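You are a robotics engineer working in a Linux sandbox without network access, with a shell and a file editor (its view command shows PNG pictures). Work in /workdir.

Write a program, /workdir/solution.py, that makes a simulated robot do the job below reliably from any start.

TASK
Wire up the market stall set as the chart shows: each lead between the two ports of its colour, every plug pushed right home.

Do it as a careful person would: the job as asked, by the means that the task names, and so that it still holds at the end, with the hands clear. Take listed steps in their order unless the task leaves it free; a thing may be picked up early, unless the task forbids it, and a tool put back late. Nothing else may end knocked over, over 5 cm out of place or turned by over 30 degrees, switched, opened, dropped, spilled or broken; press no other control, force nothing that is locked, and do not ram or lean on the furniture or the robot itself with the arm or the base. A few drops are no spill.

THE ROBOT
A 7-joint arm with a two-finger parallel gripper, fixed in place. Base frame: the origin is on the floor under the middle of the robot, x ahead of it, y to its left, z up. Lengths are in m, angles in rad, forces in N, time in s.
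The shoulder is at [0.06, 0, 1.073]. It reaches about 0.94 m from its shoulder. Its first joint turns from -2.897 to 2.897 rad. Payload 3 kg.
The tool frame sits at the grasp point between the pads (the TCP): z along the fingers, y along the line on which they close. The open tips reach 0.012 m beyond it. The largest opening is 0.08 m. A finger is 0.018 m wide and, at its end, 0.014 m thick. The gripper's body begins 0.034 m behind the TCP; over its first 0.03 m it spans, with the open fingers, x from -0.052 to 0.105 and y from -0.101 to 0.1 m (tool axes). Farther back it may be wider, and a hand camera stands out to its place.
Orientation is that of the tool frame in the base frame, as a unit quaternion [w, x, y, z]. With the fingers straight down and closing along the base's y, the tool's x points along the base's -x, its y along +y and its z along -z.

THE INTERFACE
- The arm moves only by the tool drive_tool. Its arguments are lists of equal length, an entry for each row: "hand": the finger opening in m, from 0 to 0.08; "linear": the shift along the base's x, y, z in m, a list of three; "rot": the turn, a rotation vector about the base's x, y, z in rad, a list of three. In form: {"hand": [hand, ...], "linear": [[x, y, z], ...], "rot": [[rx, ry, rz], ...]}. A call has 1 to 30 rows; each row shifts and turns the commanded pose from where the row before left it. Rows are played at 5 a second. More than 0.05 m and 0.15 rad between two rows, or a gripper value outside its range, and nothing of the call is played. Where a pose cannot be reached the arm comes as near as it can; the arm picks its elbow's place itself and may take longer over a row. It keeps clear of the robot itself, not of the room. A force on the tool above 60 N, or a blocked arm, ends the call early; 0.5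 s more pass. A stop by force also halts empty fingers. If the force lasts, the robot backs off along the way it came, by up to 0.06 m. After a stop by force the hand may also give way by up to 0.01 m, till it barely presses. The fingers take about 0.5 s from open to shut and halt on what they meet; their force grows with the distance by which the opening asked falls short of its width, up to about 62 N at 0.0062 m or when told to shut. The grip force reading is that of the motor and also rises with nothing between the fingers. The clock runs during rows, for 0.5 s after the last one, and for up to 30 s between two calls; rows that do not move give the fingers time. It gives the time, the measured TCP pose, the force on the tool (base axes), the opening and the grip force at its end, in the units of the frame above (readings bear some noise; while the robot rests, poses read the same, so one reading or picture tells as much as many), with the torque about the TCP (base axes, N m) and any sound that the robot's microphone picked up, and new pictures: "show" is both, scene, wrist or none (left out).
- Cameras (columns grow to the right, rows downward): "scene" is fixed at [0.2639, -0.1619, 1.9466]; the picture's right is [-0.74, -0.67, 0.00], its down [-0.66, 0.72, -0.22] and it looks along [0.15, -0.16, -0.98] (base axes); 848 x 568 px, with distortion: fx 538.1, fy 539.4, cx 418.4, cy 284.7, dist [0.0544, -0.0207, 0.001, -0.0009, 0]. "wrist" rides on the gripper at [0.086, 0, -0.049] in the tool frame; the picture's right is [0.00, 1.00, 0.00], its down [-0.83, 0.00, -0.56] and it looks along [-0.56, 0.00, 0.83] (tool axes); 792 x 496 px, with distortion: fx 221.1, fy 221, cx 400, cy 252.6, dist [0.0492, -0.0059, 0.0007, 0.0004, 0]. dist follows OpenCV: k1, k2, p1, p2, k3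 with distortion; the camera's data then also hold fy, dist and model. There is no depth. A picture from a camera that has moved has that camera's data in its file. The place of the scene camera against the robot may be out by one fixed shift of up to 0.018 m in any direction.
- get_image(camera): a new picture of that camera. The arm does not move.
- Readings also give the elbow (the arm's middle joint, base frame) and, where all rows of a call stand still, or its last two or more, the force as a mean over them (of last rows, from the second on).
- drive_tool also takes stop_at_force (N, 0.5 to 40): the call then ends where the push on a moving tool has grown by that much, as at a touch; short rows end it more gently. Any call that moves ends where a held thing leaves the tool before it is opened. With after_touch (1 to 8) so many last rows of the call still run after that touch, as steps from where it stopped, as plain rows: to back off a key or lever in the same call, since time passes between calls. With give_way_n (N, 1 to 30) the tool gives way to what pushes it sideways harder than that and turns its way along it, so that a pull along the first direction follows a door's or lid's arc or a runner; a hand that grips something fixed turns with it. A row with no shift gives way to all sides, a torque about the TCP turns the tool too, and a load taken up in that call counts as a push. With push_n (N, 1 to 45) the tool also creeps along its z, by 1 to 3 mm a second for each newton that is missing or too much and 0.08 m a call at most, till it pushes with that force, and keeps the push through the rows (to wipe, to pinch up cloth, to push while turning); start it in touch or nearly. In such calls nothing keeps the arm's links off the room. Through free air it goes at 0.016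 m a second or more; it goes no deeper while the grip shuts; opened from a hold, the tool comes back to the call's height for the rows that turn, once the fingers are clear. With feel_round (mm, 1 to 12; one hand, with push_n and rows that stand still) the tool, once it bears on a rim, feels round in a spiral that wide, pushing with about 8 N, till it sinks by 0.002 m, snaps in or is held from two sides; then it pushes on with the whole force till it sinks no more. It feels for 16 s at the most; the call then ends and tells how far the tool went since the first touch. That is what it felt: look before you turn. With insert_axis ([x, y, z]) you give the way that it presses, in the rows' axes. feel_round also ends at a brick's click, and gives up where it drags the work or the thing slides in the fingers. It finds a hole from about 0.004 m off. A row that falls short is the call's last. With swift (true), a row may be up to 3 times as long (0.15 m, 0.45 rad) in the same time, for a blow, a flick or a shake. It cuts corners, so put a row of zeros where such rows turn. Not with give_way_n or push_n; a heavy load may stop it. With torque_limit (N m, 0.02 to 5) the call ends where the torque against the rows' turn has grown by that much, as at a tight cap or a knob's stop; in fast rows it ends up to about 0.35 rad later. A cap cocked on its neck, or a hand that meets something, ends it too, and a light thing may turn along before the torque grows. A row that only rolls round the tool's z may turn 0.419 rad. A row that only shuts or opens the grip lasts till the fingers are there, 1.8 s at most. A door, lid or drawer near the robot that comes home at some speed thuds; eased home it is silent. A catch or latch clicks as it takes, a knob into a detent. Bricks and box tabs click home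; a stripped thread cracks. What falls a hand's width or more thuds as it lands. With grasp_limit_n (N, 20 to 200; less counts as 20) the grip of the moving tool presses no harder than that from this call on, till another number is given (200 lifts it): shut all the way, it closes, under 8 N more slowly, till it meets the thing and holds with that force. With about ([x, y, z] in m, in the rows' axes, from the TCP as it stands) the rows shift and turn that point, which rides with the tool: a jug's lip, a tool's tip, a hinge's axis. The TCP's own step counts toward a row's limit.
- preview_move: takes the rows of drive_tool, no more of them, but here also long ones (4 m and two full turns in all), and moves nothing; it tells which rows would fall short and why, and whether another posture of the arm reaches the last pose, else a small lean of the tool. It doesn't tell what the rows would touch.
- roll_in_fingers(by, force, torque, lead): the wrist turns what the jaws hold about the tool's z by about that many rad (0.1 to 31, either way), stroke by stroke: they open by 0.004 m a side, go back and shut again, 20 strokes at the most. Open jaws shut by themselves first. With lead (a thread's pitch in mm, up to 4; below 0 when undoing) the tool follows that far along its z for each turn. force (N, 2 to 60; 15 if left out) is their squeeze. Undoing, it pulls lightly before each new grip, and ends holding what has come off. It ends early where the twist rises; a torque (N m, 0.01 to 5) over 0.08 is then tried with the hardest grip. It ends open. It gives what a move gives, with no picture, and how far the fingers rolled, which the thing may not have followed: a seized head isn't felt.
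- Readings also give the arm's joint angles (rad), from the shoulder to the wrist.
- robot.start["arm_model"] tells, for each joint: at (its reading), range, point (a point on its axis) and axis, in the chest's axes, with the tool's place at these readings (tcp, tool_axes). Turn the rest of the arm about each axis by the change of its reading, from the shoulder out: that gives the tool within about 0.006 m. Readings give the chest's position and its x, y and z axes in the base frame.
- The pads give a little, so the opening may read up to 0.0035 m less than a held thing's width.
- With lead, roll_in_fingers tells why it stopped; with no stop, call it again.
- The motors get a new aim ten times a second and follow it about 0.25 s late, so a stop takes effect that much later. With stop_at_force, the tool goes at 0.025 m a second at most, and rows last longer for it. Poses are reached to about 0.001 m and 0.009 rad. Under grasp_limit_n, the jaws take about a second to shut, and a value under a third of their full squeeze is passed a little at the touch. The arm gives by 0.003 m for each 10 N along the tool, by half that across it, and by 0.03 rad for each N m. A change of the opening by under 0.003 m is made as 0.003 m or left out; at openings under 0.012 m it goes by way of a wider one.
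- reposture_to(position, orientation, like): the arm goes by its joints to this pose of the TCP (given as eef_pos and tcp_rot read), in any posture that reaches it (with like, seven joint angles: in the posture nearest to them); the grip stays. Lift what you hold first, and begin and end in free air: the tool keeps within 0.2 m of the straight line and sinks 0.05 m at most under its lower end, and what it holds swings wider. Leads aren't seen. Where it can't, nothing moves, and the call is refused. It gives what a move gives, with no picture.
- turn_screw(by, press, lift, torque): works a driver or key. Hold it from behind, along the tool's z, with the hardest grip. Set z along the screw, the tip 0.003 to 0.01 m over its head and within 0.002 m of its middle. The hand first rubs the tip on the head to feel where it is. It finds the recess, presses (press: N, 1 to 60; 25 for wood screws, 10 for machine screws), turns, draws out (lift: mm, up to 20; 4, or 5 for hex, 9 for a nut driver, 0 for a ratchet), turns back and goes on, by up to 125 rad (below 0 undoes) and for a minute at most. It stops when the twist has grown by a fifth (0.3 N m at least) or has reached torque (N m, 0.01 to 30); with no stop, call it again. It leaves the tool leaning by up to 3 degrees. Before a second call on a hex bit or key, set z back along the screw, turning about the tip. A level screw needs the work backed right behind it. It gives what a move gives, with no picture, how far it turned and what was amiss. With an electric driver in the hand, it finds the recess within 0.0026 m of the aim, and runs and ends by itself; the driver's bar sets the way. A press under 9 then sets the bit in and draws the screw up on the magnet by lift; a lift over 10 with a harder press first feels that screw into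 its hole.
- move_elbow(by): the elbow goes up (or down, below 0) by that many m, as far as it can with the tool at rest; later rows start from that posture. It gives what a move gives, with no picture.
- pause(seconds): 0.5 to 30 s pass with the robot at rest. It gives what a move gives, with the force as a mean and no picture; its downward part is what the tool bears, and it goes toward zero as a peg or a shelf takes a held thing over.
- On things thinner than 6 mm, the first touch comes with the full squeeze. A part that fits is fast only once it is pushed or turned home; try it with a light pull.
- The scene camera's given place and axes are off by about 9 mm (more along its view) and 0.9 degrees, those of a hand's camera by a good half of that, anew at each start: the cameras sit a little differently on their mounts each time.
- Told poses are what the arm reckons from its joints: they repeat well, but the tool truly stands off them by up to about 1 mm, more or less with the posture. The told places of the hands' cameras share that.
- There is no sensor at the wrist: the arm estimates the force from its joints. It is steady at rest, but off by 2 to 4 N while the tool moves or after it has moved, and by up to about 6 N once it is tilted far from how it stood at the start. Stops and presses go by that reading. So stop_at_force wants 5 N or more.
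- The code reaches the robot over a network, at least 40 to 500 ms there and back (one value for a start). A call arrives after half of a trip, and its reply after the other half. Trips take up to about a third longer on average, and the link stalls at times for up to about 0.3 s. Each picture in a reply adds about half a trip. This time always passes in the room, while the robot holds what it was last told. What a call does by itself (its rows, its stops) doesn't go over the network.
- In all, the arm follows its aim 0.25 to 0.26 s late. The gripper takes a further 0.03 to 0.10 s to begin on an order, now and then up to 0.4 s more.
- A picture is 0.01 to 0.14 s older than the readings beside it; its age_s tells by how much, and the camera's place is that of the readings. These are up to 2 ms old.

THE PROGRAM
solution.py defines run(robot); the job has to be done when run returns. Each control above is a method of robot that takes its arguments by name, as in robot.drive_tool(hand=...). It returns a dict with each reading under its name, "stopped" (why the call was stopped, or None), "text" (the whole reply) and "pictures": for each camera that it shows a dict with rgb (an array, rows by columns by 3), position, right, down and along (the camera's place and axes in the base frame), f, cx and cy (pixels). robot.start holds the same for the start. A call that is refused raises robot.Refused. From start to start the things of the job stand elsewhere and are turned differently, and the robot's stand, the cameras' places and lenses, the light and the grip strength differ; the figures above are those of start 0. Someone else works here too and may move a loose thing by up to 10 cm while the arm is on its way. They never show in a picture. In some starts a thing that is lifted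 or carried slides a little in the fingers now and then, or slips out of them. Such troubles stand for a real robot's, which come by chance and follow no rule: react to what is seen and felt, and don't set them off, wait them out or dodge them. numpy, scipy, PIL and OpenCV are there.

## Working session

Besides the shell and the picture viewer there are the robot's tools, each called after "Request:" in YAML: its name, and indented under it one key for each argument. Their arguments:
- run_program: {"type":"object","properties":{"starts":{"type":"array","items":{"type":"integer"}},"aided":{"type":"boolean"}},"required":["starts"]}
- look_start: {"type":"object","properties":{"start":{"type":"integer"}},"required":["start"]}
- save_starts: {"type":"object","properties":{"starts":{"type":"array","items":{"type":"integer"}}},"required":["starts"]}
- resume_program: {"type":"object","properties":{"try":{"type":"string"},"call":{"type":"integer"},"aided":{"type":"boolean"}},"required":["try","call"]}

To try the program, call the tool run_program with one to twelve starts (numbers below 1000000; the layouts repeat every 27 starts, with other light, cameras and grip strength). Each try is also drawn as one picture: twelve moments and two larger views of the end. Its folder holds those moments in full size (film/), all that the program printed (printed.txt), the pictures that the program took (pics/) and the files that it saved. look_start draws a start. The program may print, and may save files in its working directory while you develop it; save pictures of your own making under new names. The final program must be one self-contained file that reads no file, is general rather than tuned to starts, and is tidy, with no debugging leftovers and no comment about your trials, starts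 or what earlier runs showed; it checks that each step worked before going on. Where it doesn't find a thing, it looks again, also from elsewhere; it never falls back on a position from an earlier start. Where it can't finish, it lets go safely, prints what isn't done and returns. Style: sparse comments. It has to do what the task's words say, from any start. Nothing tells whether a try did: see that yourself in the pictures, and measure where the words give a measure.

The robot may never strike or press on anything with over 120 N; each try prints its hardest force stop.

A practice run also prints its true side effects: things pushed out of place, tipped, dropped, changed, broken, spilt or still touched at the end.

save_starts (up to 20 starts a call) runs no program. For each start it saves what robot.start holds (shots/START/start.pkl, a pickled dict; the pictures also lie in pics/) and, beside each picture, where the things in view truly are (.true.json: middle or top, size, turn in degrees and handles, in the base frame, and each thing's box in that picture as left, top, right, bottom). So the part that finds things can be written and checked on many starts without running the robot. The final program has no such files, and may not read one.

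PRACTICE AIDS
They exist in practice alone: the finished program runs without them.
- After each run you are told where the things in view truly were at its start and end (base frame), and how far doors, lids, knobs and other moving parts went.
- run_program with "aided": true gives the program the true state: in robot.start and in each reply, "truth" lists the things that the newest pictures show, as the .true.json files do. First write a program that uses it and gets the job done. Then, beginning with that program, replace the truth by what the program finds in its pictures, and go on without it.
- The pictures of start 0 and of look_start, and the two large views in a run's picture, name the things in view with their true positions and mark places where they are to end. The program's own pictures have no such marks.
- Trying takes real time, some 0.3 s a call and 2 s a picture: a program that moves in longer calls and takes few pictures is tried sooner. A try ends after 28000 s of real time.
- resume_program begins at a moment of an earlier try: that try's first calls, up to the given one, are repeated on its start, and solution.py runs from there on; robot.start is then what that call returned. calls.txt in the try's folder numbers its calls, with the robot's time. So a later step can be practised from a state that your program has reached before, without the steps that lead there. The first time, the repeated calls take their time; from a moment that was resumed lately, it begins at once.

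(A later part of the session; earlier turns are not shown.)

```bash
            jaws = jaws[jaws[:, 2] > self.stall.level + 0.0015] + CABLE / 2 * UP * (jaws[:, 2].min() > self.stall.level + CABLE)
            if grip.direct:
                jaws = np.r_[jaws, plug.at(BODY + np.arange(-0.01, 0.008, 0.001)) + (plug.kind.height + CABLE) / 2 * UP]
            clutter = occupied(jaws, views, own).sum() + 100 * sum(other.gap(hand) < 0.002 for other in others)
            rated.append((max(clutter, 3), len(rated), grip))
        dbg("  grips", [(int(c), "D" if g.direct else "c" if g.width == CABLE else "b") for c, _, g in rated], len(trace))  #DBG
        return sorted(rated)[skip % len(rated)][2] if rated else None

    def free_spot(self, plug, views, port):
        """A bare place to lay the plug down, facing its port and near it."""
        stall = self.stall
        patch = lattice(np.arange(-0.045, 0.035, 0.003), np.arange(-0.03, 0.031, 0.003), [0.002]) @ stall.axes.T
        axes = tool_axes(stall.yaw, SHORT_HOLD.tilt)
        others = [other for other in self.lying if plug.gap(other.place[None]) > 0.004]
        best = stall.at(min(stall.local(port.place)[0], 0) - 0.1, stall.local(port.place)[1], 0)
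        spots = []
        for ahead, left in lattice(np.arange(-0.22, -0.06, 0.025), np.arange(-0.12, 0.121, 0.02)):
            spot = stall.at(ahead, stall.local(plug.place)[1] + left, 0)
            place = spot + 0.016 * UP - 0.014 * stall.axes[:, 0]
            hand = place + HAND @ axes.T
            trouble = (sum(other.gap(hand) < 0.004 for other in others) + 3 * (stall.clearance(hand) < 0.02)
                       + 3 * (self.arm.reach_left(spot, tool_axes(stall.yaw, 0.05)) < 0.005)
                       + 8 * occupied(spot + patch, views[:1], [plug.corners(0.002), plug.tail(0.003)]).mean())
            spots.append((trouble + np.linalg.norm(spot - best), len(spots), spot))
        return min(spots)[2]

    def pick(self, grip, onward):
        """Takes hold, provided that the arm can go on from there to the onward poses."""
        arm, axes = self.arm, tool_axes(grip.yaw, grip.tilt)
        above = (grip.place + 0.02 * UP, axes)
        rest = [(grip.place, axes), (grip.place + 0.05 * UP, axes), *onward]
        if not arm.can_follow(self.route(*above) + rest):
            self.unwind(grip.place)
            if not arm.can_follow(self.route(*above) + rest):
                return False
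        if arm.follow(self.route(*above), hand=grip.width + SPARE_OPENING + 0.002 * (grip.width == CABLE), step=0.025):
            free = arm.force[2]
            arm.go(grip.place + (arm.aim - arm.place) * [1, 1, 0.5], step=0.005, stop_at_force=12)
            if arm.place[2] - grip.place[2] < 0.004:
                if arm.force[2] - free > 5:
                    arm.go(arm.place)
                arm.go(hand=0.0, rest=3)
                if -0.003 < arm.width - grip.width < 0.005:
                    return True
        self.let_go()
        return False

    def let_go(self):
        arm = self.arm
        arm.go(hand=min(max(arm.width, CABLE) + 0.009, 0.08), rest=2)
        arm.go(arm.aim + 0.03 * UP - 0.02 * arm.aim_axes[:, 2], step=0.02)

    def way_to(self, spot, plug, grip):
        """The poses that bring the held plug over the spot and down on it, turned to face the devices."""
        azimuth = bearing(spot - self.arm.shoulder)
        yaw = azimuth + np.clip(wrap(grip.yaw - azimuth) + wrap(self.stall.yaw - plug.yaw), -1.9, 1.9)
        axes = tool_axes(yaw, grip.tilt)
        place = np.r_[(spot + frame(yaw - grip.yaw) @ (grip.place - plug.place))[:2], grip.place[2] + 0.0005]
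        while self.clearance(place, axes) < 0.008:
            place = place - 0.01 * self.stall.axes[:, 0]
        return [(place + (0.012 if grip.width == CABLE else 0.025) * UP, axes), (place, axes)]

    def shift_plug(self, plug, grip, way):
        """Draws the plug back, out from under whatever may lie on it, and lays it down elsewhere."""
        arm = self.arm
        way = [(np.r_[grip.place[:2], way[0][0][2]], arm.aim_axes)] + way
        for _ in range(12):
            way[0] = (way[0][0] - 0.02 * self.stall.axes[:, 0], arm.aim_axes)
            if all(self.clearance(*pose) > 0.002 for pose in arm.poses_along(way)):
                break
        arm.follow(way[:-1], step=0.012, swing=0.1)
        arm.go(*way[-1], step=0.005, stop_at_force=8)
        self.let_go()

    def sight(self, port, view):
        """Where the port is by this view alone, which shares the errors of the arm's present posture."""
        shifts, weights = [], []
        for patch in find_patches(view):
            for other in [port] if port.body else self.stall.ports[1:-1]:
                eye, rays = other.local(view.place), view.rays(patch["quad"]) @ other.axes
                shift = (eye - rays * eye[0] / rays[:, :1]).mean(0)
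                if np.linalg.norm(shift) < 0.003 and abs(other.local(patch["pose"][:3])[0]) < 0.012:
                    shifts.append(shift)
                    weights.append(1 / (0.04 ** 2 + eye[1] ** 2) ** 2)
        dbg("  sight", [np.round(s[1:] * 1e3, 2).tolist() for s in shifts], np.round(np.array(weights) / sum(weights), 2))  #DBG
        return port.at(*np.average(shifts, 0, weights)) if shifts else None

    def insert(self, plug, grip, port, feel):
        """Carries the held plug to its port and pushes it in; False if it is still in the hand or lost."""
        arm, kind = self.arm, plug.kind
        axes = tool_axes(port.yaw, grip.tilt)
        held = (plug.place - arm.place) @ arm.axes * [1, 0, 1]
        loop = np.mean([p.place for p in self.lying + self.stall.ports if p.colour == port.colour and p is not port], 0)
        side = np.copysign(0.03, port.local(loop)[1])
        for left in (side, -side):
            place = port.at(-BODY / 2 - kind.nose - 0.025, left, 0.036) - axes @ held
            while self.clearance(place, axes) < 0.012:
                place = place - 0.01 * port.axes[:, 0]
            if not arm.follow(self.route(place, axes), step=0.02, look=True) or arm.width < kind.width - 0.003:
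                return False
            mouth = self.sight(port, arm.view)
            if mouth is not None:
                break
        else:
            if port.body:
                return False
            mouth = port.place
        expected = Plug(plug.colour, arm.place + arm.axes @ held, [port.yaw, 0, 0])
        seen = fit_plug(expected, [arm.view], HELD)
        slip = (seen.place - expected.place) @ port.axes
        dbg("  held", np.round(slip * 1e3, 2), np.round(np.degrees(seen.angles[1:]), 1), round(seen.match, 2))  #DBG
        if seen.match > 0.3:
            if abs(seen.angles[2]) > 0.1 or abs(slip[2]) > (0.003 if feel else 0.0018):
                return False
            held = held + 0.7 * (port.axes @ (slip * [0, 1, 1])) @ arm.axes
        socket = Socket(self, port, mouth, held + (BODY / 2 + kind.nose) * port.axes[:, 0] @ axes, grip.tilt)
        if not socket.enter(feel):
            return False
        port.filled = socket.push_home()
        if not port.filled and not socket.holds():
            socket.leave()
            return False
        arm.go(arm.place)
        self.let_go()
        if not port.filled:
            self.check(port)
        return True

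    def seat(self, port, view):
        """The plug that this view shows in the port, or None."""
        fits = [fit_plug(Plug(port.colour, port.at(-BODY / 2 - out), [port.yaw, 0, 0]), [view], SEATED)
                for out in (0, 0.004, 0.008)]
        plug = max(fits, key=lambda fit: fit.match)
        dbg("  seat", port.colour, np.round((port.local(plug.place) + [BODY / 2, 0, 0]) * 1e3, 1), round(plug.match, 2))  #DBG
        return plug if plug.match > 0.4 else None

    def check(self, port):
        """Looks closely at a port, and presses home a plug that stands out of it."""
        arm, kind = self.arm, KINDS[port.colour]
        snapped, port.filled = port.filled, True
        for tilt in (0.8, 0.7):
            plug = self.seat(port, self.look_from(port.at(-0.04, 0, 0.1), port.yaw, 0.2, hand=0.06))
            if plug and snapped and port.local(plug.at(BODY))[0] > -SEAT_GAP:
                return
            port.filled = snapped = False
            axes = tool_axes(port.yaw, tilt)
            place = port.at(port.local(plug.at(-0.002))[0], 0, 0.004)
            if not plug or not self.travel(place + 0.025 * UP, axes, hand=kind.width + 0.01):
                return
            arm.go(place + (arm.aim - arm.place), step=0.005, stop_at_force=10)
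            arm.go(hand=0.0, rest=3)
            if abs(arm.width - kind.width) < 0.003:
                depth = port.local(plug.at(BODY + kind.nose))[0]
                socket = Socket(self, port, port.place, (port.at(depth) - arm.place) @ arm.axes, tilt)
                snapped = socket.push_home() or socket.tip()[0] > kind.nose - 0.001
                arm.go(arm.place)
            self.let_go()
            port.filled = True
        port.filled = snapped

    def fit_one(self, colour, failures):
        """One go at one plug of a lead."""
        arm = self.arm
        ports = [port for port in self.stall.ports if port.colour == colour and not port.filled]
        plugs = self.find_plugs(colour)
        if not plugs:
            return
        plug, port = self.next_move(plugs, ports)
        steep = arm.picture()
        if np.linalg.norm(plug.place - steep.place) > 0.24:
            steep = self.look_down(plug.place - 0.045 * self.stall.axes[:, 1])[0]
        yaw = self.stall.yaw + np.clip(wrap(plug.yaw - self.stall.yaw), -1.4, 1.4)
        views = [steep, self.look_from(plug.at(0) + (CARRY_HEIGHT - 0.005) * UP, yaw, 0.5, hand=0.04)]
        if fit_plug(plug, views[1:], LYING).match < 0.25 and failures % 2 == 0:
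            return
        plug = fit_plug(plug, views, LYING)
        dbg("  plug", np.round(self.stall.local(plug.place) * 1e3 - [0, 0, plug.kind.height * 500], 1), np.round(np.degrees(wrap(plug.angles - [self.stall.yaw, 0, 0])), 1), round(plug.match, 2), "port", self.stall.ports.index(port))  #DBG
        grip = self.choose_grip(plug, views, port, self.misses)
        if grip is None:
            return
        way = self.way_to(self.free_spot(plug, views, port), plug, grip)
        before_port = home_pose(Port(colour, port.at(-0.02), port.yaw), self.hold_for(port))
        if not self.pick(grip, [before_port] if grip.direct else way):
            self.misses += 1
            return
        self.misses = 0
        true_in_hand = abs(plug.angles[1]) < 0.05 and abs(arm.width + PAD_GIVE - grip.width) < 0.0008
        if not (grip.direct and (true_in_hand or failures > 3)):
            dbg("  SHIFT")  #DBG
            self.shift_plug(plug, grip, way)
        elif self.insert(plug, grip, port, feel=failures > 1):
            self.lying = [other for other in self.lying if plug.gap(other.place[None]) > 0.004]
            return
        else:
            dbg("  SETDOWN")  #DBG
            if arm.width > 0.002:
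                arm.follow(self.route(*way[0]), step=0.02)
                arm.go(*way[1], step=0.005, stop_at_force=8)
            self.let_go()
            if port.body:
                self.look_at_port(port)
        for other in self.lying:
            if plug.gap(other.place[None]) < 0.004:
                other.place = np.r_[way[1][0][:2], other.place[2]]

    def fit_lead(self, colour):
        ports = [port for port in self.stall.ports if port.colour == colour]
        failures = self.misses = 0
        while failures < 7 and not all(port.filled for port in ports):
            dbg("==", colour, failures, "t=%.0f" % self.arm.reply["time"])  #DBG
            before = sum(port.filled for port in ports)
            self.fit_one(colour, failures)
            failures = 0 if sum(port.filled for port in ports) > before else failures + 1

    def inspect(self):
        ports = [port for port in self.stall.ports if port.place is not None]
        if self.stall.local(self.arm.aim)[1] < 0:
            ports.reverse()
        for i in range(0, len(ports), 2):
            middle = np.mean([port.place for port in ports[i:i + 2]], 0)
            view = self.look_from(middle + 0.1 * UP - 0.04 * self.stall.axes[:, 0], self.stall.yaw, 0.2, hand=0.06)
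            for port in ports[i:i + 2]:
                plug = self.seat(port, view)
                if not (plug and port.filled and port.local(plug.at(BODY))[0] > -SEAT_GAP):
                    self.check(port)


class Socket:
    """Works the held plug into a port. Depths are those of the plug's tip behind the port's face."""

    def __init__(self, scout, port, mouth, held_tip, tilt):
        self.arm, self.held_tip, self.tilt = scout.arm, held_tip, tilt
        self.mouth = Port(port.colour, mouth, port.yaw)
        self.nose = KINDS[port.colour].nose
        self.trim, self.rest_force = np.zeros(3), 0.0
        self.arm.sounds.clear()
        self.deepest = 0.004
        for depth in np.arange(0.004, self.nose + 0.012, 0.0005):
            place, axes = self.pose(min(depth, self.nose))
            if scout.stall.clearance(place + HAND @ axes.T) < 0.0005 or self.arm.reach_left(*self.pose(depth)) < 0.0005:
                break
            self.deepest = depth

    def pose(self, depth, yaw=0.0, pitch=0.0):
        axes = tool_axes(self.mouth.yaw + yaw, self.tilt - pitch)
        return self.mouth.at(*(self.trim + [depth, 0, 0])) - axes @ self.held_tip, axes

    def tip(self):
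        return self.mouth.local(self.arm.place + self.arm.axes @ self.held_tip)

    def push(self):
        return -self.arm.force @ self.mouth.axes[:, 0] - self.rest_force

    def move(self, depth, yaw=0.0, pitch=0.0, step=0.003):
        done = self.arm.go(*self.pose(depth, yaw, pitch), step=step, swing=0.025)
        dbg("      d=%.1f" % (depth * 1e3), np.round(self.tip() * 1e3, 1), round(self.push(), 1), self.arm.reply.get("heard") or "")  #DBG
        return done

    def leave(self):
        self.move(-0.02)

    def enter(self, feel):
        """Lines the tip up and eases it past the rim; backs off if it meets the rim."""
        width = self.arm.width
        if not self.move(-0.016, step=0.012):
            return False
        for depth in (-0.008, -0.003):
            self.move(depth)
            self.trim += 0.8 * np.clip([depth, 0, 0] - self.tip(), -0.002, 0.002)
        self.rest_force = np.clip(self.push(), -4, 4)
        for depth in np.arange(0.002, 0.0075, 0.0018):
            if abs(self.arm.width - width) > 0.001 or not self.move(depth, step=0.002) or self.push() > 7:
                break
            if self.tip()[0] > 0.004:
                return True
        if feel and self.tip()[0] < 0.003:
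            self.move(-0.001)
            self.arm.go(rest=3, push_n=10, feel_round=3, insert_axis=self.mouth.axes[:, 0].tolist())
            self.trim[1:] = self.tip()[1:]
        if self.tip()[0] > 0.003 and self.arm.width > width - 0.001:
            return True
        self.leave()
        return False

    def push_home(self):
        """Pushes till the plug snaps in and bears firmly, rocking it a little if it binds."""
        depth = max(self.tip()[0], self.nose - 0.004)
        while depth < self.deepest and self.push() < (10 if self.arm.heard("snap") else 24):
            depth = min(depth + 0.0025, self.deepest)
            if not self.move(depth):
                break
        if self.push() > 10 and not self.arm.heard("snap"):
            for yaw, pitch in ((0, 0.045), (0, -0.045), (0.035, 0), (-0.035, 0), (0, 0)):
                if not self.arm.heard("snap"):
                    self.move(depth, yaw, pitch)
        return self.arm.heard("snap")

    def holds(self):
        """Whether the socket keeps the plug from following the hand to either side."""
        depth, places = self.tip()[0] - 0.001, []
        for side in (0.0015, -0.003, 0.0015):
            self.trim[1] += side
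            self.move(depth)
            places.append(self.tip()[1])
        return places[0] - places[1] < 0.0018


# ---------------------------------------------------------------- the job

def wire_up(fitter, patches):
    stall = fitter.stall
    drawer, battery = stall.ports[0], stall.ports[-1]
    if not fitter.place_loose(drawer, patches, 3):
        fitter.place_loose(drawer, patches, 1)
        fitter.look_at_port(drawer)
    measured = fitter.place_loose(battery, patches, 3)
    if drawer.place is None or not (measured or fitter.look_at_battery() or fitter.look_at_port(battery)):
        raise Stuck("the drawer's or the battery's port was not found")
    first = Port(battery.colour, battery.place, battery.yaw)
    make_room_at_drawer(fitter)
    make_room_at_battery(fitter)
    if not measured and battery.place is first.place:
        fitter.look_at_port(battery)
    fitter.sweep(lambda: False)

    def front(colour):
        return np.mean([stall.local(plug.place)[0] for plug in fitter.lying if plug.colour == colour] or [-1])

    for _ in range(3):
        # The leads nearest the devices go first, or the others would be laid over their plugs.
        for colour in sorted(KINDS, key=front, reverse=True):
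            fitter.fit_lead(colour)
        fitter.inspect()
        if all(port.filled for port in stall.ports):
            break
    if not put_battery_back(fitter, first):
        print("Not done: the battery is not back in its place.")
    for number, port in enumerate(stall.ports, 1):
        if not port.filled:
            print(f"Not done: no plug is home in port {number} from the left ({port.colour}).")


def run(robot):
    arm = Arm(robot)
    dbg_start(arm)  #DBG
    try:
        stall, patches = survey(arm)
        fitter = Fitter(arm, stall)
        STATE.update(stall=stall, arm=arm)  #DBG
        wire_up(fitter, patches)
        fitter.travel(stall.at(-0.2, np.clip(stall.local(arm.aim)[1], -0.25, 0.25), 0.25), tool_axes(stall.yaw, 0.1))
    except (Stuck, robot.Refused) as reason:
        print(f"Not done: the stall is not wired up, as {reason}.")
        arm.go(hand=min(arm.width + 0.01, 0.08), rest=2)
        arm.go(arm.aim + 0.08 * UP - 0.04 * arm.aim_axes[:, 2])
    finally:  #DBG
        dbg_end(arm)  #DBG


E
python - <<'E'
s=open('/workdir/src/10_core.py').read()
s=s.replace("PORT_HEIGHT = 0.040\n",'''PORT_HEIGHT = 0.040
SEAT_GAP = 0.0018

# how far the fingers lean, and how far ahead of the rear end of the plug's body they hold it
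Hold = namedtuple("Hold", "tilt along")
SHORT_HOLD = Hold(0.55, 0.001)
LONG_HOLD = Hold(0.585, -0.004)
FINGER_LIFT = 0.0014
SPARE_OPENING = 0.007
PAD_GIVE = 0.0013
CARRY_HEIGHT = 0.075
SAFE_HEIGHT = 0.32
# how far a device may be left from where it stood
MOST_SHIFT = 0.042
MOST_SWING = np.radians(25)
''')
open('/workdir/src/10_core.py','w').write(s)
E
cat >> src/90_dbg.py <<'E'
STATE = {}  #DBG
def dbg_start(arm):  #DBG
    np.set_printoptions(suppress=True, linewidth=200)  #DBG
def dbg_end(arm):  #DBG
    import pickle  #DBG
    if STATE:  #DBG
        st = STATE["stall"]  #DBG
        pickle.dump(dict(error=arm.lens.error, white=arm.lens.white, ports=[(p.colour, p.place, p.yaw) for p in st.ports]), open("survey.pkl", "wb"))  #DBG
        dbg("END", "".join(p.colour[0] if p.filled else "-" for p in st.ports), arm.reply["time"], len(LOG))  #DBG
    dbg_save()  #DBG
E
cat > build.sh <<'E'
cd /workdir; if [ "$1" = clean ]; then cat src/*.py | grep -v '#DBG' | sed -e :a -e '/^\n*$/{$d;N;ba' -e '}' > solution.py; else cat src/*.py > solution.py; fi; python -m pyflakes solution.py 2>/dev/null; python -c "import solution"; wc -l solution.py
E
sh build.sh; python t9.py 2>&1 | tail -32
```

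```text
1525 solution.py
Traceback (most recent call last):
  File "/workdir/t9.py", line 26, in <module>
    t.seen.sort(key=lambda s:s[0]); p=fit_plug(t.seen[0][1],[s[2] for s in t.seen[:2]])
                                      ~~~~~~~~^^^^^^^^^^^^^^^^^^^^^^^^^^^^^^^^^^^^^^^^^
TypeError: fit_plug() missing 1 required positional argument: 'slack'
```

```bash
cd /workdir && ls && wc -l src/*.py && cat build.sh && cat src/10_core.py
```

```text
base.py
build.sh
exp1.py
exp2.py
exp3.py
exp4.py
lib.py
m1.py
m2.py
montage.py
pics
runs
shots
show.py
solution.py
src
start0
t1.py
t2.py
t3.py
t4.py
t5.py
t6.py
t7.py
t8.py
t9.py
viz
  209 src/10_core.py
   89 src/20_ports.py
   54 src/25_calib.py
   25 src/30_leads.py
  160 src/35_plugs.py
  142 src/40_arm.py
  153 src/50_survey.py
  668 src/60_work.py
   25 src/90_dbg.py
 1525 total
cd /workdir; if [ "$1" = clean ]; then cat src/*.py | grep -v '#DBG' | sed -e :a -e '/^\n*$/{$d;N;ba' -e '}' > solution.py; else cat src/*.py > solution.py; fi; python -m pyflakes solution.py 2>/dev/null; python -c "import solution"; wc -l solution.py
"""Wires up the stall: each lead goes between the two ports of its colour."""
import itertools
from collections import namedtuple
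from functools import cached_property

import cv2
import numpy as np
from scipy.optimize import least_squares
from scipy.spatial.transform import Rotation

UP = np.array([0.0, 0.0, 1.0])

# hue and hue range in degrees, hole in square mm, plug body and nose in m
Kind = namedtuple("Kind", "hue hues hole width height nose")
KINDS = {
    "orange": Kind(21, (11, 35), 143, 0.015, 0.015, 0.013),
    "blue": Kind(218, (195, 250), 103, 0.017, 0.010, 0.009),
    "green": Kind(117, (85, 165), 100, 0.017, 0.010, 0.009),
    "yellow": Kind(45, (35, 72), 143, 0.015, 0.015, 0.013),
    "red": Kind(0, (-30, 11), 48, 0.012, 0.012, 0.010),
}
# the chart's ports from left to right; the first is on the loose drawer, the last on the loose battery
CHART = ["orange", "orange", "blue", "blue", "green", "yellow", "green", "yellow", "red", "red"]
BODY = 0.028
CABLE = 0.004
BEVEL = 0.0006
PORT_HEIGHT = 0.040
SEAT_GAP = 0.0018

# how far the fingers lean, and how far ahead of the rear end of the plug's body they hold it
Hold = namedtuple("Hold", "tilt along")
SHORT_HOLD = Hold(0.55, 0.001)
LONG_HOLD = Hold(0.585, -0.004)
FINGER_LIFT = 0.0014
SPARE_OPENING = 0.007
PAD_GIVE = 0.0013
CARRY_HEIGHT = 0.075
SAFE_HEIGHT = 0.32
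# how far a device may be left from where it stood
MOST_SHIFT = 0.042
MOST_SWING = np.radians(25)


class Stuck(Exception):
    pass


# ---------------------------------------------------------------- geometry

def heading(yaw):
    return np.array([np.cos(yaw), np.sin(yaw), 0.0])


def bearing(v):
    return float(np.arctan2(v[1], v[0]))


def wrap(angle, period=2 * np.pi):
    return (angle + period / 2) % period - period / 2


def turn(rotvec):
    return cv2.Rodrigues(np.asarray(rotvec, float))[0]


def frame(yaw, pitch=0.0, roll=0.0):
    """Columns: ahead, left, up. Positive pitch dips the nose."""
    return turn([0, 0, yaw]) @ turn([0, pitch, 0]) @ turn([roll, 0, 0])


def tool_axes(yaw, tilt, roll=0.0):
    """Fingers down, leaning ahead by tilt, with the camera behind them."""
    return frame(yaw, 0.0, roll) @ turn([0, np.pi - tilt, 0])


def box_gap(points, box):
    """Least distance from the points to a box given by two corners; below zero inside it."""
    out = np.maximum(np.subtract(box[0], points), np.subtract(points, box[1]))
    return (np.linalg.norm(np.maximum(out, 0), axis=-1) + np.minimum(out.max(-1), 0)).min()


def lattice(*ticks):
    return np.array(list(itertools.product(*ticks)), float)


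def sample(image, uv):
    uv = np.asarray(uv, np.float32)
    flat = uv.reshape(-1, 2)
    padded = np.zeros((-(-max(len(flat), 1) // 256) * 256, 2), np.float32)
    padded[:len(flat)] = flat
    out = cv2.remap(image, padded.reshape(-1, 256, 2), None, cv2.INTER_LINEAR)
    return out.reshape((-1,) + image.shape[2:])[:len(flat)].reshape(uv.shape[:-1] + image.shape[2:])


def disc(radius):
    return cv2.getStructuringElement(cv2.MORPH_ELLIPSE, (2 * radius + 1, 2 * radius + 1))


# ---------------------------------------------------------------- camera

class Lens:
    """What is learnt about the wrist camera: its error on the mount and its colour cast."""

    def __init__(self):
        self.error = np.zeros(6)
        self.white = None


class View:
    def __init__(self, picture, lens):
        self.lens = lens
        self.rgb = np.asarray(picture["rgb"], np.uint8)
        self.told_place = np.array(picture["position"], float)
        axes = np.column_stack([picture["right"], picture["down"], picture["along"]])
        self.told_axes = Rotation.from_matrix(axes).as_matrix()
        self.focal = np.array([picture["f"], picture.get("fy", picture["f"])], float)
        self.middle = np.array([picture["cx"], picture["cy"]], float)
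        self.dist = np.array(picture.get("dist", np.zeros(5)), float)

    @property
    def place(self):
        return self.told_place + self.told_axes @ self.lens.error[:3]

    @property
    def axes(self):
        return self.told_axes @ turn(self.lens.error[3:])

    def distort(self, n):
        k1, k2, p1, p2, k3 = self.dist
        x, y = n[..., 0], n[..., 1]
        r2 = np.minimum(x * x + y * y, 6.0)
        gain = 1 + r2 * (k1 + r2 * (k2 + r2 * k3))
        return np.stack([x * gain + 2 * p1 * x * y + p2 * (r2 + 2 * x * x),
                         y * gain + p1 * (r2 + 2 * y * y) + 2 * p2 * x * y], -1)

    def to_pixels(self, n):
        return self.distort(n) * self.focal + self.middle

    def to_plane(self, uv):
        target = (np.asarray(uv, float) - self.middle) / self.focal
        n = target.copy()
        for _ in range(10):
            n += 0.9 * (target - self.distort(n))
        return n

    def project(self, points):
        c = (points - self.place) @ self.axes
        return self.to_pixels(np.clip(c[..., :2] / np.maximum(c[..., 2:], 1e-4), -9, 9))

    def rays(self, uv):
        n = self.to_plane(uv)
        return np.concatenate([n, np.ones_like(n[..., :1])], -1) @ self.axes.T

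    def on_level(self, uv, z):
        d = self.rays(uv)
        return self.place + d * (z - self.place[2]) / np.minimum(d[..., 2:], -1e-3)

    def shows(self, uv, margin=2):
        size = np.array(self.rgb.shape[1::-1])
        return np.all((uv > margin) & (uv < size - 1 - margin), -1)

    @cached_property
    def hsv(self):
        rgb = cv2.GaussianBlur(np.float32(self.rgb), (0, 0), 0.6)
        white = grey_of(self.rgb) if self.lens.white is None else self.lens.white
        hsv = cv2.cvtColor(rgb * np.float32(white.mean() / white / 255), cv2.COLOR_RGB2HSV)
        hsv[..., 0] = (hsv[..., 0] + 60) % 360 - 60
        return hsv

    def mask(self, hues, saturation=0.38):
        h, s, v = np.moveaxis(self.hsv, -1, 0)
        return ((h >= hues[0]) & (h < hues[1]) & (s > saturation) & (s * v > 0.1)).astype(np.uint8)

    @cached_property
    def leads(self):
        """A mask for each lead's colour, without the fringe that blur adds."""
        chroma = self.hsv[..., 1] * self.hsv[..., 2]
        core = chroma > 0.42 * cv2.dilate(chroma, disc(3))
        return {colour: np.float32(self.mask(kind.hues, 0.33) & core) for colour, kind in KINDS.items()}

    def tint(self, colour, around):
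        """1 for the colour as it looks among the given pixels, 0 for any shade of grey."""
        low, high = np.maximum(around.min(0), 0).astype(int), np.maximum(around.max(0), 0).astype(int) + 1
        part = np.s_[low[1]:high[1], low[0]:high[0]]
        pixels = self.rgb[part][self.leads[colour][part] > 0]
        if len(pixels) < 10:
            return np.zeros(self.rgb.shape[:2], np.float32)
        return contrast(self.rgb, np.median(pixels, 0), self.lens.white)


def contrast(rgb, colour, ground):
    weights = colour - ground * (colour @ ground) / (ground @ ground)
    return np.float32(rgb) @ np.float32(weights / max(weights @ colour, 1.0))


def grey_of(rgb):
    """The commonest pale tint in a picture, which is that of the table."""
    px = rgb[::4, ::4].reshape(-1, 3).astype(float)
    px = px[(px.min(1) > 0.7 * px.max(1)) & (px.min(1) > 70) & (px.max(1) < 250)]
    if len(px) < 100:
        return np.ones(3)
    tint = px / px.mean(1, keepdims=True)
    grey = np.median(tint, 0)
    for _ in range(4):
        gap = np.linalg.norm(tint - grey, axis=1)
        grey = tint[gap <= np.percentile(gap, 40)].mean(0)
    return grey
```

```bash
cd /workdir && cat src/40_arm.py src/50_survey.py
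```

```text
# ---------------------------------------------------------------- arm

def hand_points():
    """Points on the hand in the tool frame: its body with rounded ends, the box in front, camera and flange."""
    across = np.linspace(-0.101, 0.101, 102)
    half = np.interp(np.abs(across), [0.088, 0.097, 0.101], [0.02, 0.016, 0.01])
    ring = [0.05 * heading(angle) - depth * UP for angle in np.arange(12) * np.pi / 6 for depth in (0.12, 0.2)]
    return np.concatenate(
        [np.column_stack([side * half, across, np.full(102, z)]) for side in (-1, 1) for z in (-0.038, -0.07, -0.1)]
        + [lattice((-0.053, -0.04), (-0.016, 0, 0.016), (-0.047, -0.066, -0.085)),
           lattice((0.08, 0.088, 0.096), np.linspace(-0.018, 0.018, 5), (-0.051,)),
           lattice((0.111,), np.linspace(-0.018, 0.018, 5), (-0.07,)), ring])


def finger_points(opening):
    across = opening / 2 + np.array([0, 0.007, 0.014])
    return lattice((-0.009, 0, 0.009), np.r_[across, -across], (0.012, 0.002))


def finger_drop(tilt):
    """How far the lowest corner of a finger lies below the TCP."""
    return 0.009 * abs(np.sin(tilt)) + 0.012 * np.cos(tilt)


HAND = hand_points()


class Arm:
    def __init__(self, robot):
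        self.robot = robot
        self.lens = Lens()
        self.sounds = []
        self.note(robot.start)
        self.aim, self.aim_axes = self.place, self.axes
        self.hand = min(0.08, self.width)
        model = robot.start["arm_model"]
        shoulder, elbow, wrist = (np.array(model["point"][i]) for i in (1, 3, 5))
        self.shoulder = shoulder + robot.start["chest position"]
        self.span = np.linalg.norm(elbow - shoulder) + np.linalg.norm(wrist - elbow)
        self.wrist_back = abs((wrist - model["tcp"]) @ model["axis"][6])
        self.wrist_out = np.linalg.norm(np.cross(wrist - model["tcp"], model["axis"][6]))

    def note(self, reply):
        self.reply = reply
        self.place = np.array(reply["eef_pos"], float)
        w, x, y, z = reply["tcp_rot"]
        self.axes = Rotation.from_quat([x, y, z, w]).as_matrix()
        self.width = reply["gripper_width"]
        self.force = np.array(reply.get("mean force", reply["wrist_force"]), float)
        picture = (reply.get("pictures") or {}).get("wrist")
        self.view = View(picture, self.lens) if picture else None
        if reply.get("heard"):
            self.sounds.append(str(reply["heard"]))
        LOG.append(reply)  #DBG

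    def heard(self, sound):
        return any(sound in words for words in self.sounds)

    def reach_left(self, place, axes):
        x, y, z = (place - self.shoulder) @ axes
        return self.span - np.hypot(z - self.wrist_back, np.hypot(x, y) - self.wrist_out)

    def within_reach(self, place, axes):
        while self.reach_left(place, axes) < 0.015:
            place = place - 0.01 * heading(bearing(place - self.shoulder))
        return place

    def easy_tilt(self, place, tilt):
        """Near the shoulder the wrist cannot lean the fingers far ahead."""
        return min(tilt, max(0.1, 2.2 * (np.linalg.norm((place - self.shoulder)[:2]) - 0.36)))

    def rows_to(self, waypoints, step, swing):
        """The robot takes rows to four decimals, so they are rounded such that they still add up."""
        place, axes, rows = self.aim, self.aim_axes, [np.zeros(6)]
        for goal, goal_axes in waypoints:
            shift = goal - place
            spin = Rotation.from_matrix(goal_axes @ axes.T).as_rotvec()
            count = int(max(np.linalg.norm(shift) / step, np.linalg.norm(spin) / swing)) + 1
            rows += [np.r_[shift, spin] / count] * count
            place, axes = goal, goal_axes
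        return np.diff(np.round(np.cumsum(rows, 0), 4), axis=0).round(4)

    def poses_along(self, waypoints):
        place, axes = self.aim, self.aim_axes
        for row in self.rows_to(waypoints, 0.015, 0.12):
            place, axes = place + row[:3], turn(row[3:]) @ axes
            yield place, axes

    def can_follow(self, waypoints):
        rows = self.rows_to(waypoints, 1.0, 2.0)
        try:
            text = self.robot.preview_move(hand=[self.hand] * len(rows), linear=rows[:, :3].tolist(),
                                           rot=rows[:, 3:].tolist())["text"]
        except self.robot.Refused:
            return False
        dbg("   preview", text[:200])  #DBG
        return "short" not in text

    def follow(self, waypoints, hand=None, step=0.04, swing=0.14, rest=0, look=False, **options):
        """Drives through the waypoints; False if the robot stopped or fell short."""
        if hand is not None:
            self.hand = round(float(hand), 4)
        rows = np.r_[self.rows_to(waypoints, step, swing), np.zeros((max(rest, 2 * look), 6))]
        while len(rows):
            part, rows = rows[:30], rows[30:]
            show = {"show": "wrist"} if look and not len(rows) else {}
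            self.note(self.robot.drive_tool(hand=[self.hand] * len(part), linear=part[:, :3].tolist(),
                                            rot=part[:, 3:].tolist(), **show, **options))
            dbg_move(self, waypoints, options)  #DBG
            cut_short = bool(self.reply["stopped"]) or "out of reach" in self.reply["text"]
            if cut_short or "push_n" in options:
                self.aim, self.aim_axes, self.view = self.place, self.axes, None
                return not cut_short
            for row in part:
                self.aim, self.aim_axes = self.aim + row[:3], turn(row[3:]) @ self.aim_axes
        return True

    def go(self, place=None, axes=None, **options):
        return self.follow([(self.aim if place is None else place, self.aim_axes if axes is None else axes)], **options)

    def look(self, place=None, axes=None, **options):
        self.go(place, axes, look=True, **options)
        return self.picture()

    def picture(self):
        if self.view is None:
            self.view = View(self.robot.get_image(camera="wrist")["pictures"]["wrist"], self.lens)
        return self.view

    def unwind(self, place):
        """Goes by the joints to a place in free air, ending with the elbow up and the wrist straight."""
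        azimuth = bearing(place - self.shoulder)
        x, y, z, w = Rotation.from_matrix(tool_axes(azimuth, 0.0)).as_quat()
        try:
            self.note(self.robot.reposture_to(position=place.tolist(), orientation=[w, x, y, z],
                                              like=[azimuth, 0.0, 0.0, 2.1, 0.0, 1.0, 0.0]))
        except self.robot.Refused:
            return
        dbg("   #%d unwound" % (len(LOG) - 1), self.reply["joint angles"])  #DBG
        self.aim, self.aim_axes = self.place, self.axes


# ---------------------------------------------------------------- stall

# boxes in the frame of a port: ahead, left, up
DRAWER = ((0.0, -0.068, -0.04), (0.28, 0.152, 0.055))
BATTERY = ((0.0, -0.123, -0.04), (0.2, 0.037, 0.09))
MODEM_FOOT = ((0.0, -0.052, -0.04), (0.05, 0.09, 0.075))
SEATED_PLUG = ((-0.045, -0.009, -0.008), (0.0, 0.009, 0.008))
BATTERY_MIDDLE = np.array([0.1, -0.043, 0.0])
HANDLE = np.array([0.13, -0.043, 0.118])


class Port:
    def __init__(self, colour, place=None, yaw=0.0, body=None):
        self.colour, self.place, self.yaw, self.body = colour, place, yaw, body
        self.filled = False

    @property
    def axes(self):
        return frame(self.yaw)

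    def at(self, ahead, left=0.0, up=0.0):
        return self.place + self.axes @ [ahead, left, up]

    def local(self, points):
        return (points - self.place) @ self.axes


class Stall:
    """The row of devices. Its frame lies on the table, under the faces of the fixed ones."""

    def __init__(self, places):
        middle, self.yaw = row_frame(places)
        self.origin, self.axes = middle - PORT_HEIGHT * UP, frame(self.yaw)
        self.level = self.origin[2]
        self.ports = [Port(CHART[0], body=DRAWER), *(Port(c, p, self.yaw) for c, p in zip(CHART[1:], places)),
                      Port(CHART[-1], body=BATTERY)]
        left, right = self.local(places[[0, -1]])[:, 1]
        self.fixed = ((0.0, right - 0.03, 0.0), (0.3, left + 0.035, 0.3))

    def at(self, ahead, left, up):
        return self.origin + self.axes @ [ahead, left, up]

    def local(self, points):
        return (points - self.origin) @ self.axes

    def clearance(self, points, ports=None):
        gaps = [box_gap(self.local(points), self.fixed)]
        for port in ports or self.ports:
            if port.body and port.place is not None:
                gaps.append(box_gap(port.local(points), port.body))
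            if port.filled:
                gaps.append(box_gap(port.local(points), SEATED_PLUG))
        return min(gaps)


def find_row(arm):
    """The table's rough level, and the middle and heading of the row of leads."""
    first = arm.picture()
    height = arm.place[2]
    out = bearing(arm.place - arm.shoulder)
    for azimuth in (None, 0.0, 0.7, -0.7):
        if azimuth is not None:
            out = azimuth
            first = arm.look(np.r_[(arm.shoulder + 0.38 * heading(out))[:2], height], tool_axes(out, 0.0))
        aside = heading(out - np.copysign(np.pi / 2, out))
        second = arm.look(arm.aim + 0.12 * aside, tool_axes(0.5 * out, -0.1), hand=0.08)
        level, points = locate_leads(first, second)
        if len(points) >= 80:
            return (level, *row_frame(points))
    raise Stuck("the leads were not found")


def match_chart(groups, poses, yaw):
    """The places of the eight fixed ports, if the sightings hold them in one line and in the chart's order."""
    local = poses[:, :3] @ frame(yaw)
    order = [i for i in np.argsort(-local[:, 1]) if abs(local[i, 2] - np.median(local[:, 2])) < 0.005]
    best, least = None, 60
    for chosen in map(list, itertools.combinations(order, len(CHART) - 2)):
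        middle, across = row_frame(poses[chosen, :3])
        cost = sum(unlikeness(groups[i], colour) for i, colour in zip(chosen, CHART[1:]))
        if cost < least and np.abs((poses[chosen, :3] - middle) @ heading(across)).max() < 0.004:
            best, least = poses[chosen, :3], cost
    dbg("chart", least, len(order), len(groups))  #DBG
    return best


def survey(arm):
    """The stall with its fixed ports, and all the sightings of ports."""
    level, middle, yaw = find_row(arm)
    middle[2] = level
    arm.lens.white = grey_of(arm.look(middle + frame(yaw) @ [0.08, 0, 0.22], tool_axes(yaw, 0.15)).rgb)
    patches, greys = find_patches(arm.view), []

    def look(place, towards, tilt):
        axes = tool_axes(towards, arm.easy_tilt(place, tilt))
        place = arm.within_reach(place, axes)
        if not arm.go(place, axes, look=True):
            arm.go(np.r_[arm.aim[:2], level + SAFE_HEIGHT] - 0.05 * heading(yaw))
            arm.unwind(np.r_[place[:2], level + SAFE_HEIGHT] - 0.05 * heading(yaw))
            arm.go(place, axes, look=True)
        view = arm.picture()
        patches.extend(find_patches(view))
        greys.append(grey_of(view.rgb[:view.rgb.shape[0] // 2]))

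    def sighted():
        return np.array([group[0]["pose"] for group in group_patches(patches, level)]).reshape(-1, 4)

    for sides, height in (((0.27, -0.25), 0.17), ((0.4, 0.13, -0.13, -0.36), 0.2)):
        for side in sides:
            poses = sighted()
            if len(poses) >= 3:
                yaw += np.median(wrap(poses[:, 3] - yaw))
                middle += heading(yaw) * (np.median((poses[:, :3] - middle) @ heading(yaw)) - 0.25)
            look(middle + frame(yaw) @ [0.08, side, height], yaw, 0.4)
        poses = sighted()
        if len(poses) < 4:
            continue
        # Close views with the hand turned various ways tell the camera's error from the ports' places.
        yaw += np.median(wrap(poses[:, 3] - yaw))
        local = poses[:, :3] @ frame(yaw)
        local = local[np.abs(local[:, 0] - np.median(local[:, 0])) < 0.12]
        stations = np.linspace(local[:, 1].min() + 0.02, local[:, 1].max() - 0.02, 10)
        swings = [(0.45, 0.25, 0.09), (-0.45, 0.65, 0.055), (0.45, 0.65, 0.055), (-0.45, 0.25, 0.09)]
        for i, side in enumerate(stations):
            swing, tilt, rise = (0.0, 0.5, 0.05) if i in (0, len(stations) - 1) else swings[i % 4]
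            front = local[np.abs(local[:, 1] - side) < 0.2, 0].min(initial=np.median(local[:, 0]))
            target = frame(yaw) @ [front, side, np.median(local[:, 2]) + rise]
            look(target - (0.1 if swing else 0.08) * heading(yaw + swing), yaw + swing, tilt)
        arm.lens.white = np.median(greys, 0)
        groups = [group for group in group_patches(patches, level) if len(group) > 1]
        places = match_chart(groups, adjust(groups, arm.lens, calibrate=True), yaw) if groups else None
        dbg("cal", arm.lens.error, [len(g) for g in groups], [(round(float(g[0]["hue"])), round(float(g[0]["hole"]))) for g in groups])  #DBG
        if places is not None:
            return Stall(places), patches
    raise Stuck("the ports were not found")


def find_handle(view, stall, near):
    """The battery's port as told by the orange bar of its handle, or None."""
    ahead, left = np.mgrid[-0.16:0.16:0.001, -0.16:0.16:0.001]
    points = np.r_[near[:2], stall.level + PORT_HEIGHT + HANDLE[2]] + np.stack([ahead, left, 0 * left], -1) @ stall.axes.T
    mask = sample(view.leads["orange"] + view.leads["red"], view.project(points))
    guesses = []
    for yaw in np.radians(np.arange(-60, 61, 2)):
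        bar = np.zeros((131, 131), np.float32)
        fill_hull(bar, (CORNERS * [20, 112, 0] @ frame(yaw).T)[:, 1::-1] + 65, 1)
        _, score, _, cell = cv2.minMaxLoc(cv2.filter2D(mask, -1, (2 * bar - cv2.dilate(bar, disc(7))) / bar.sum()))
        guesses.append((score, stall.yaw + yaw, cell))
    score, yaw, cell = max(guesses)
    dbg("handle", score, np.degrees(yaw - stall.yaw), stall.local(points[cell[::-1]]))  #DBG
    return Port("red", points[cell[::-1]] - frame(yaw) @ HANDLE, yaw, BATTERY) if score > 0.45 else None
```

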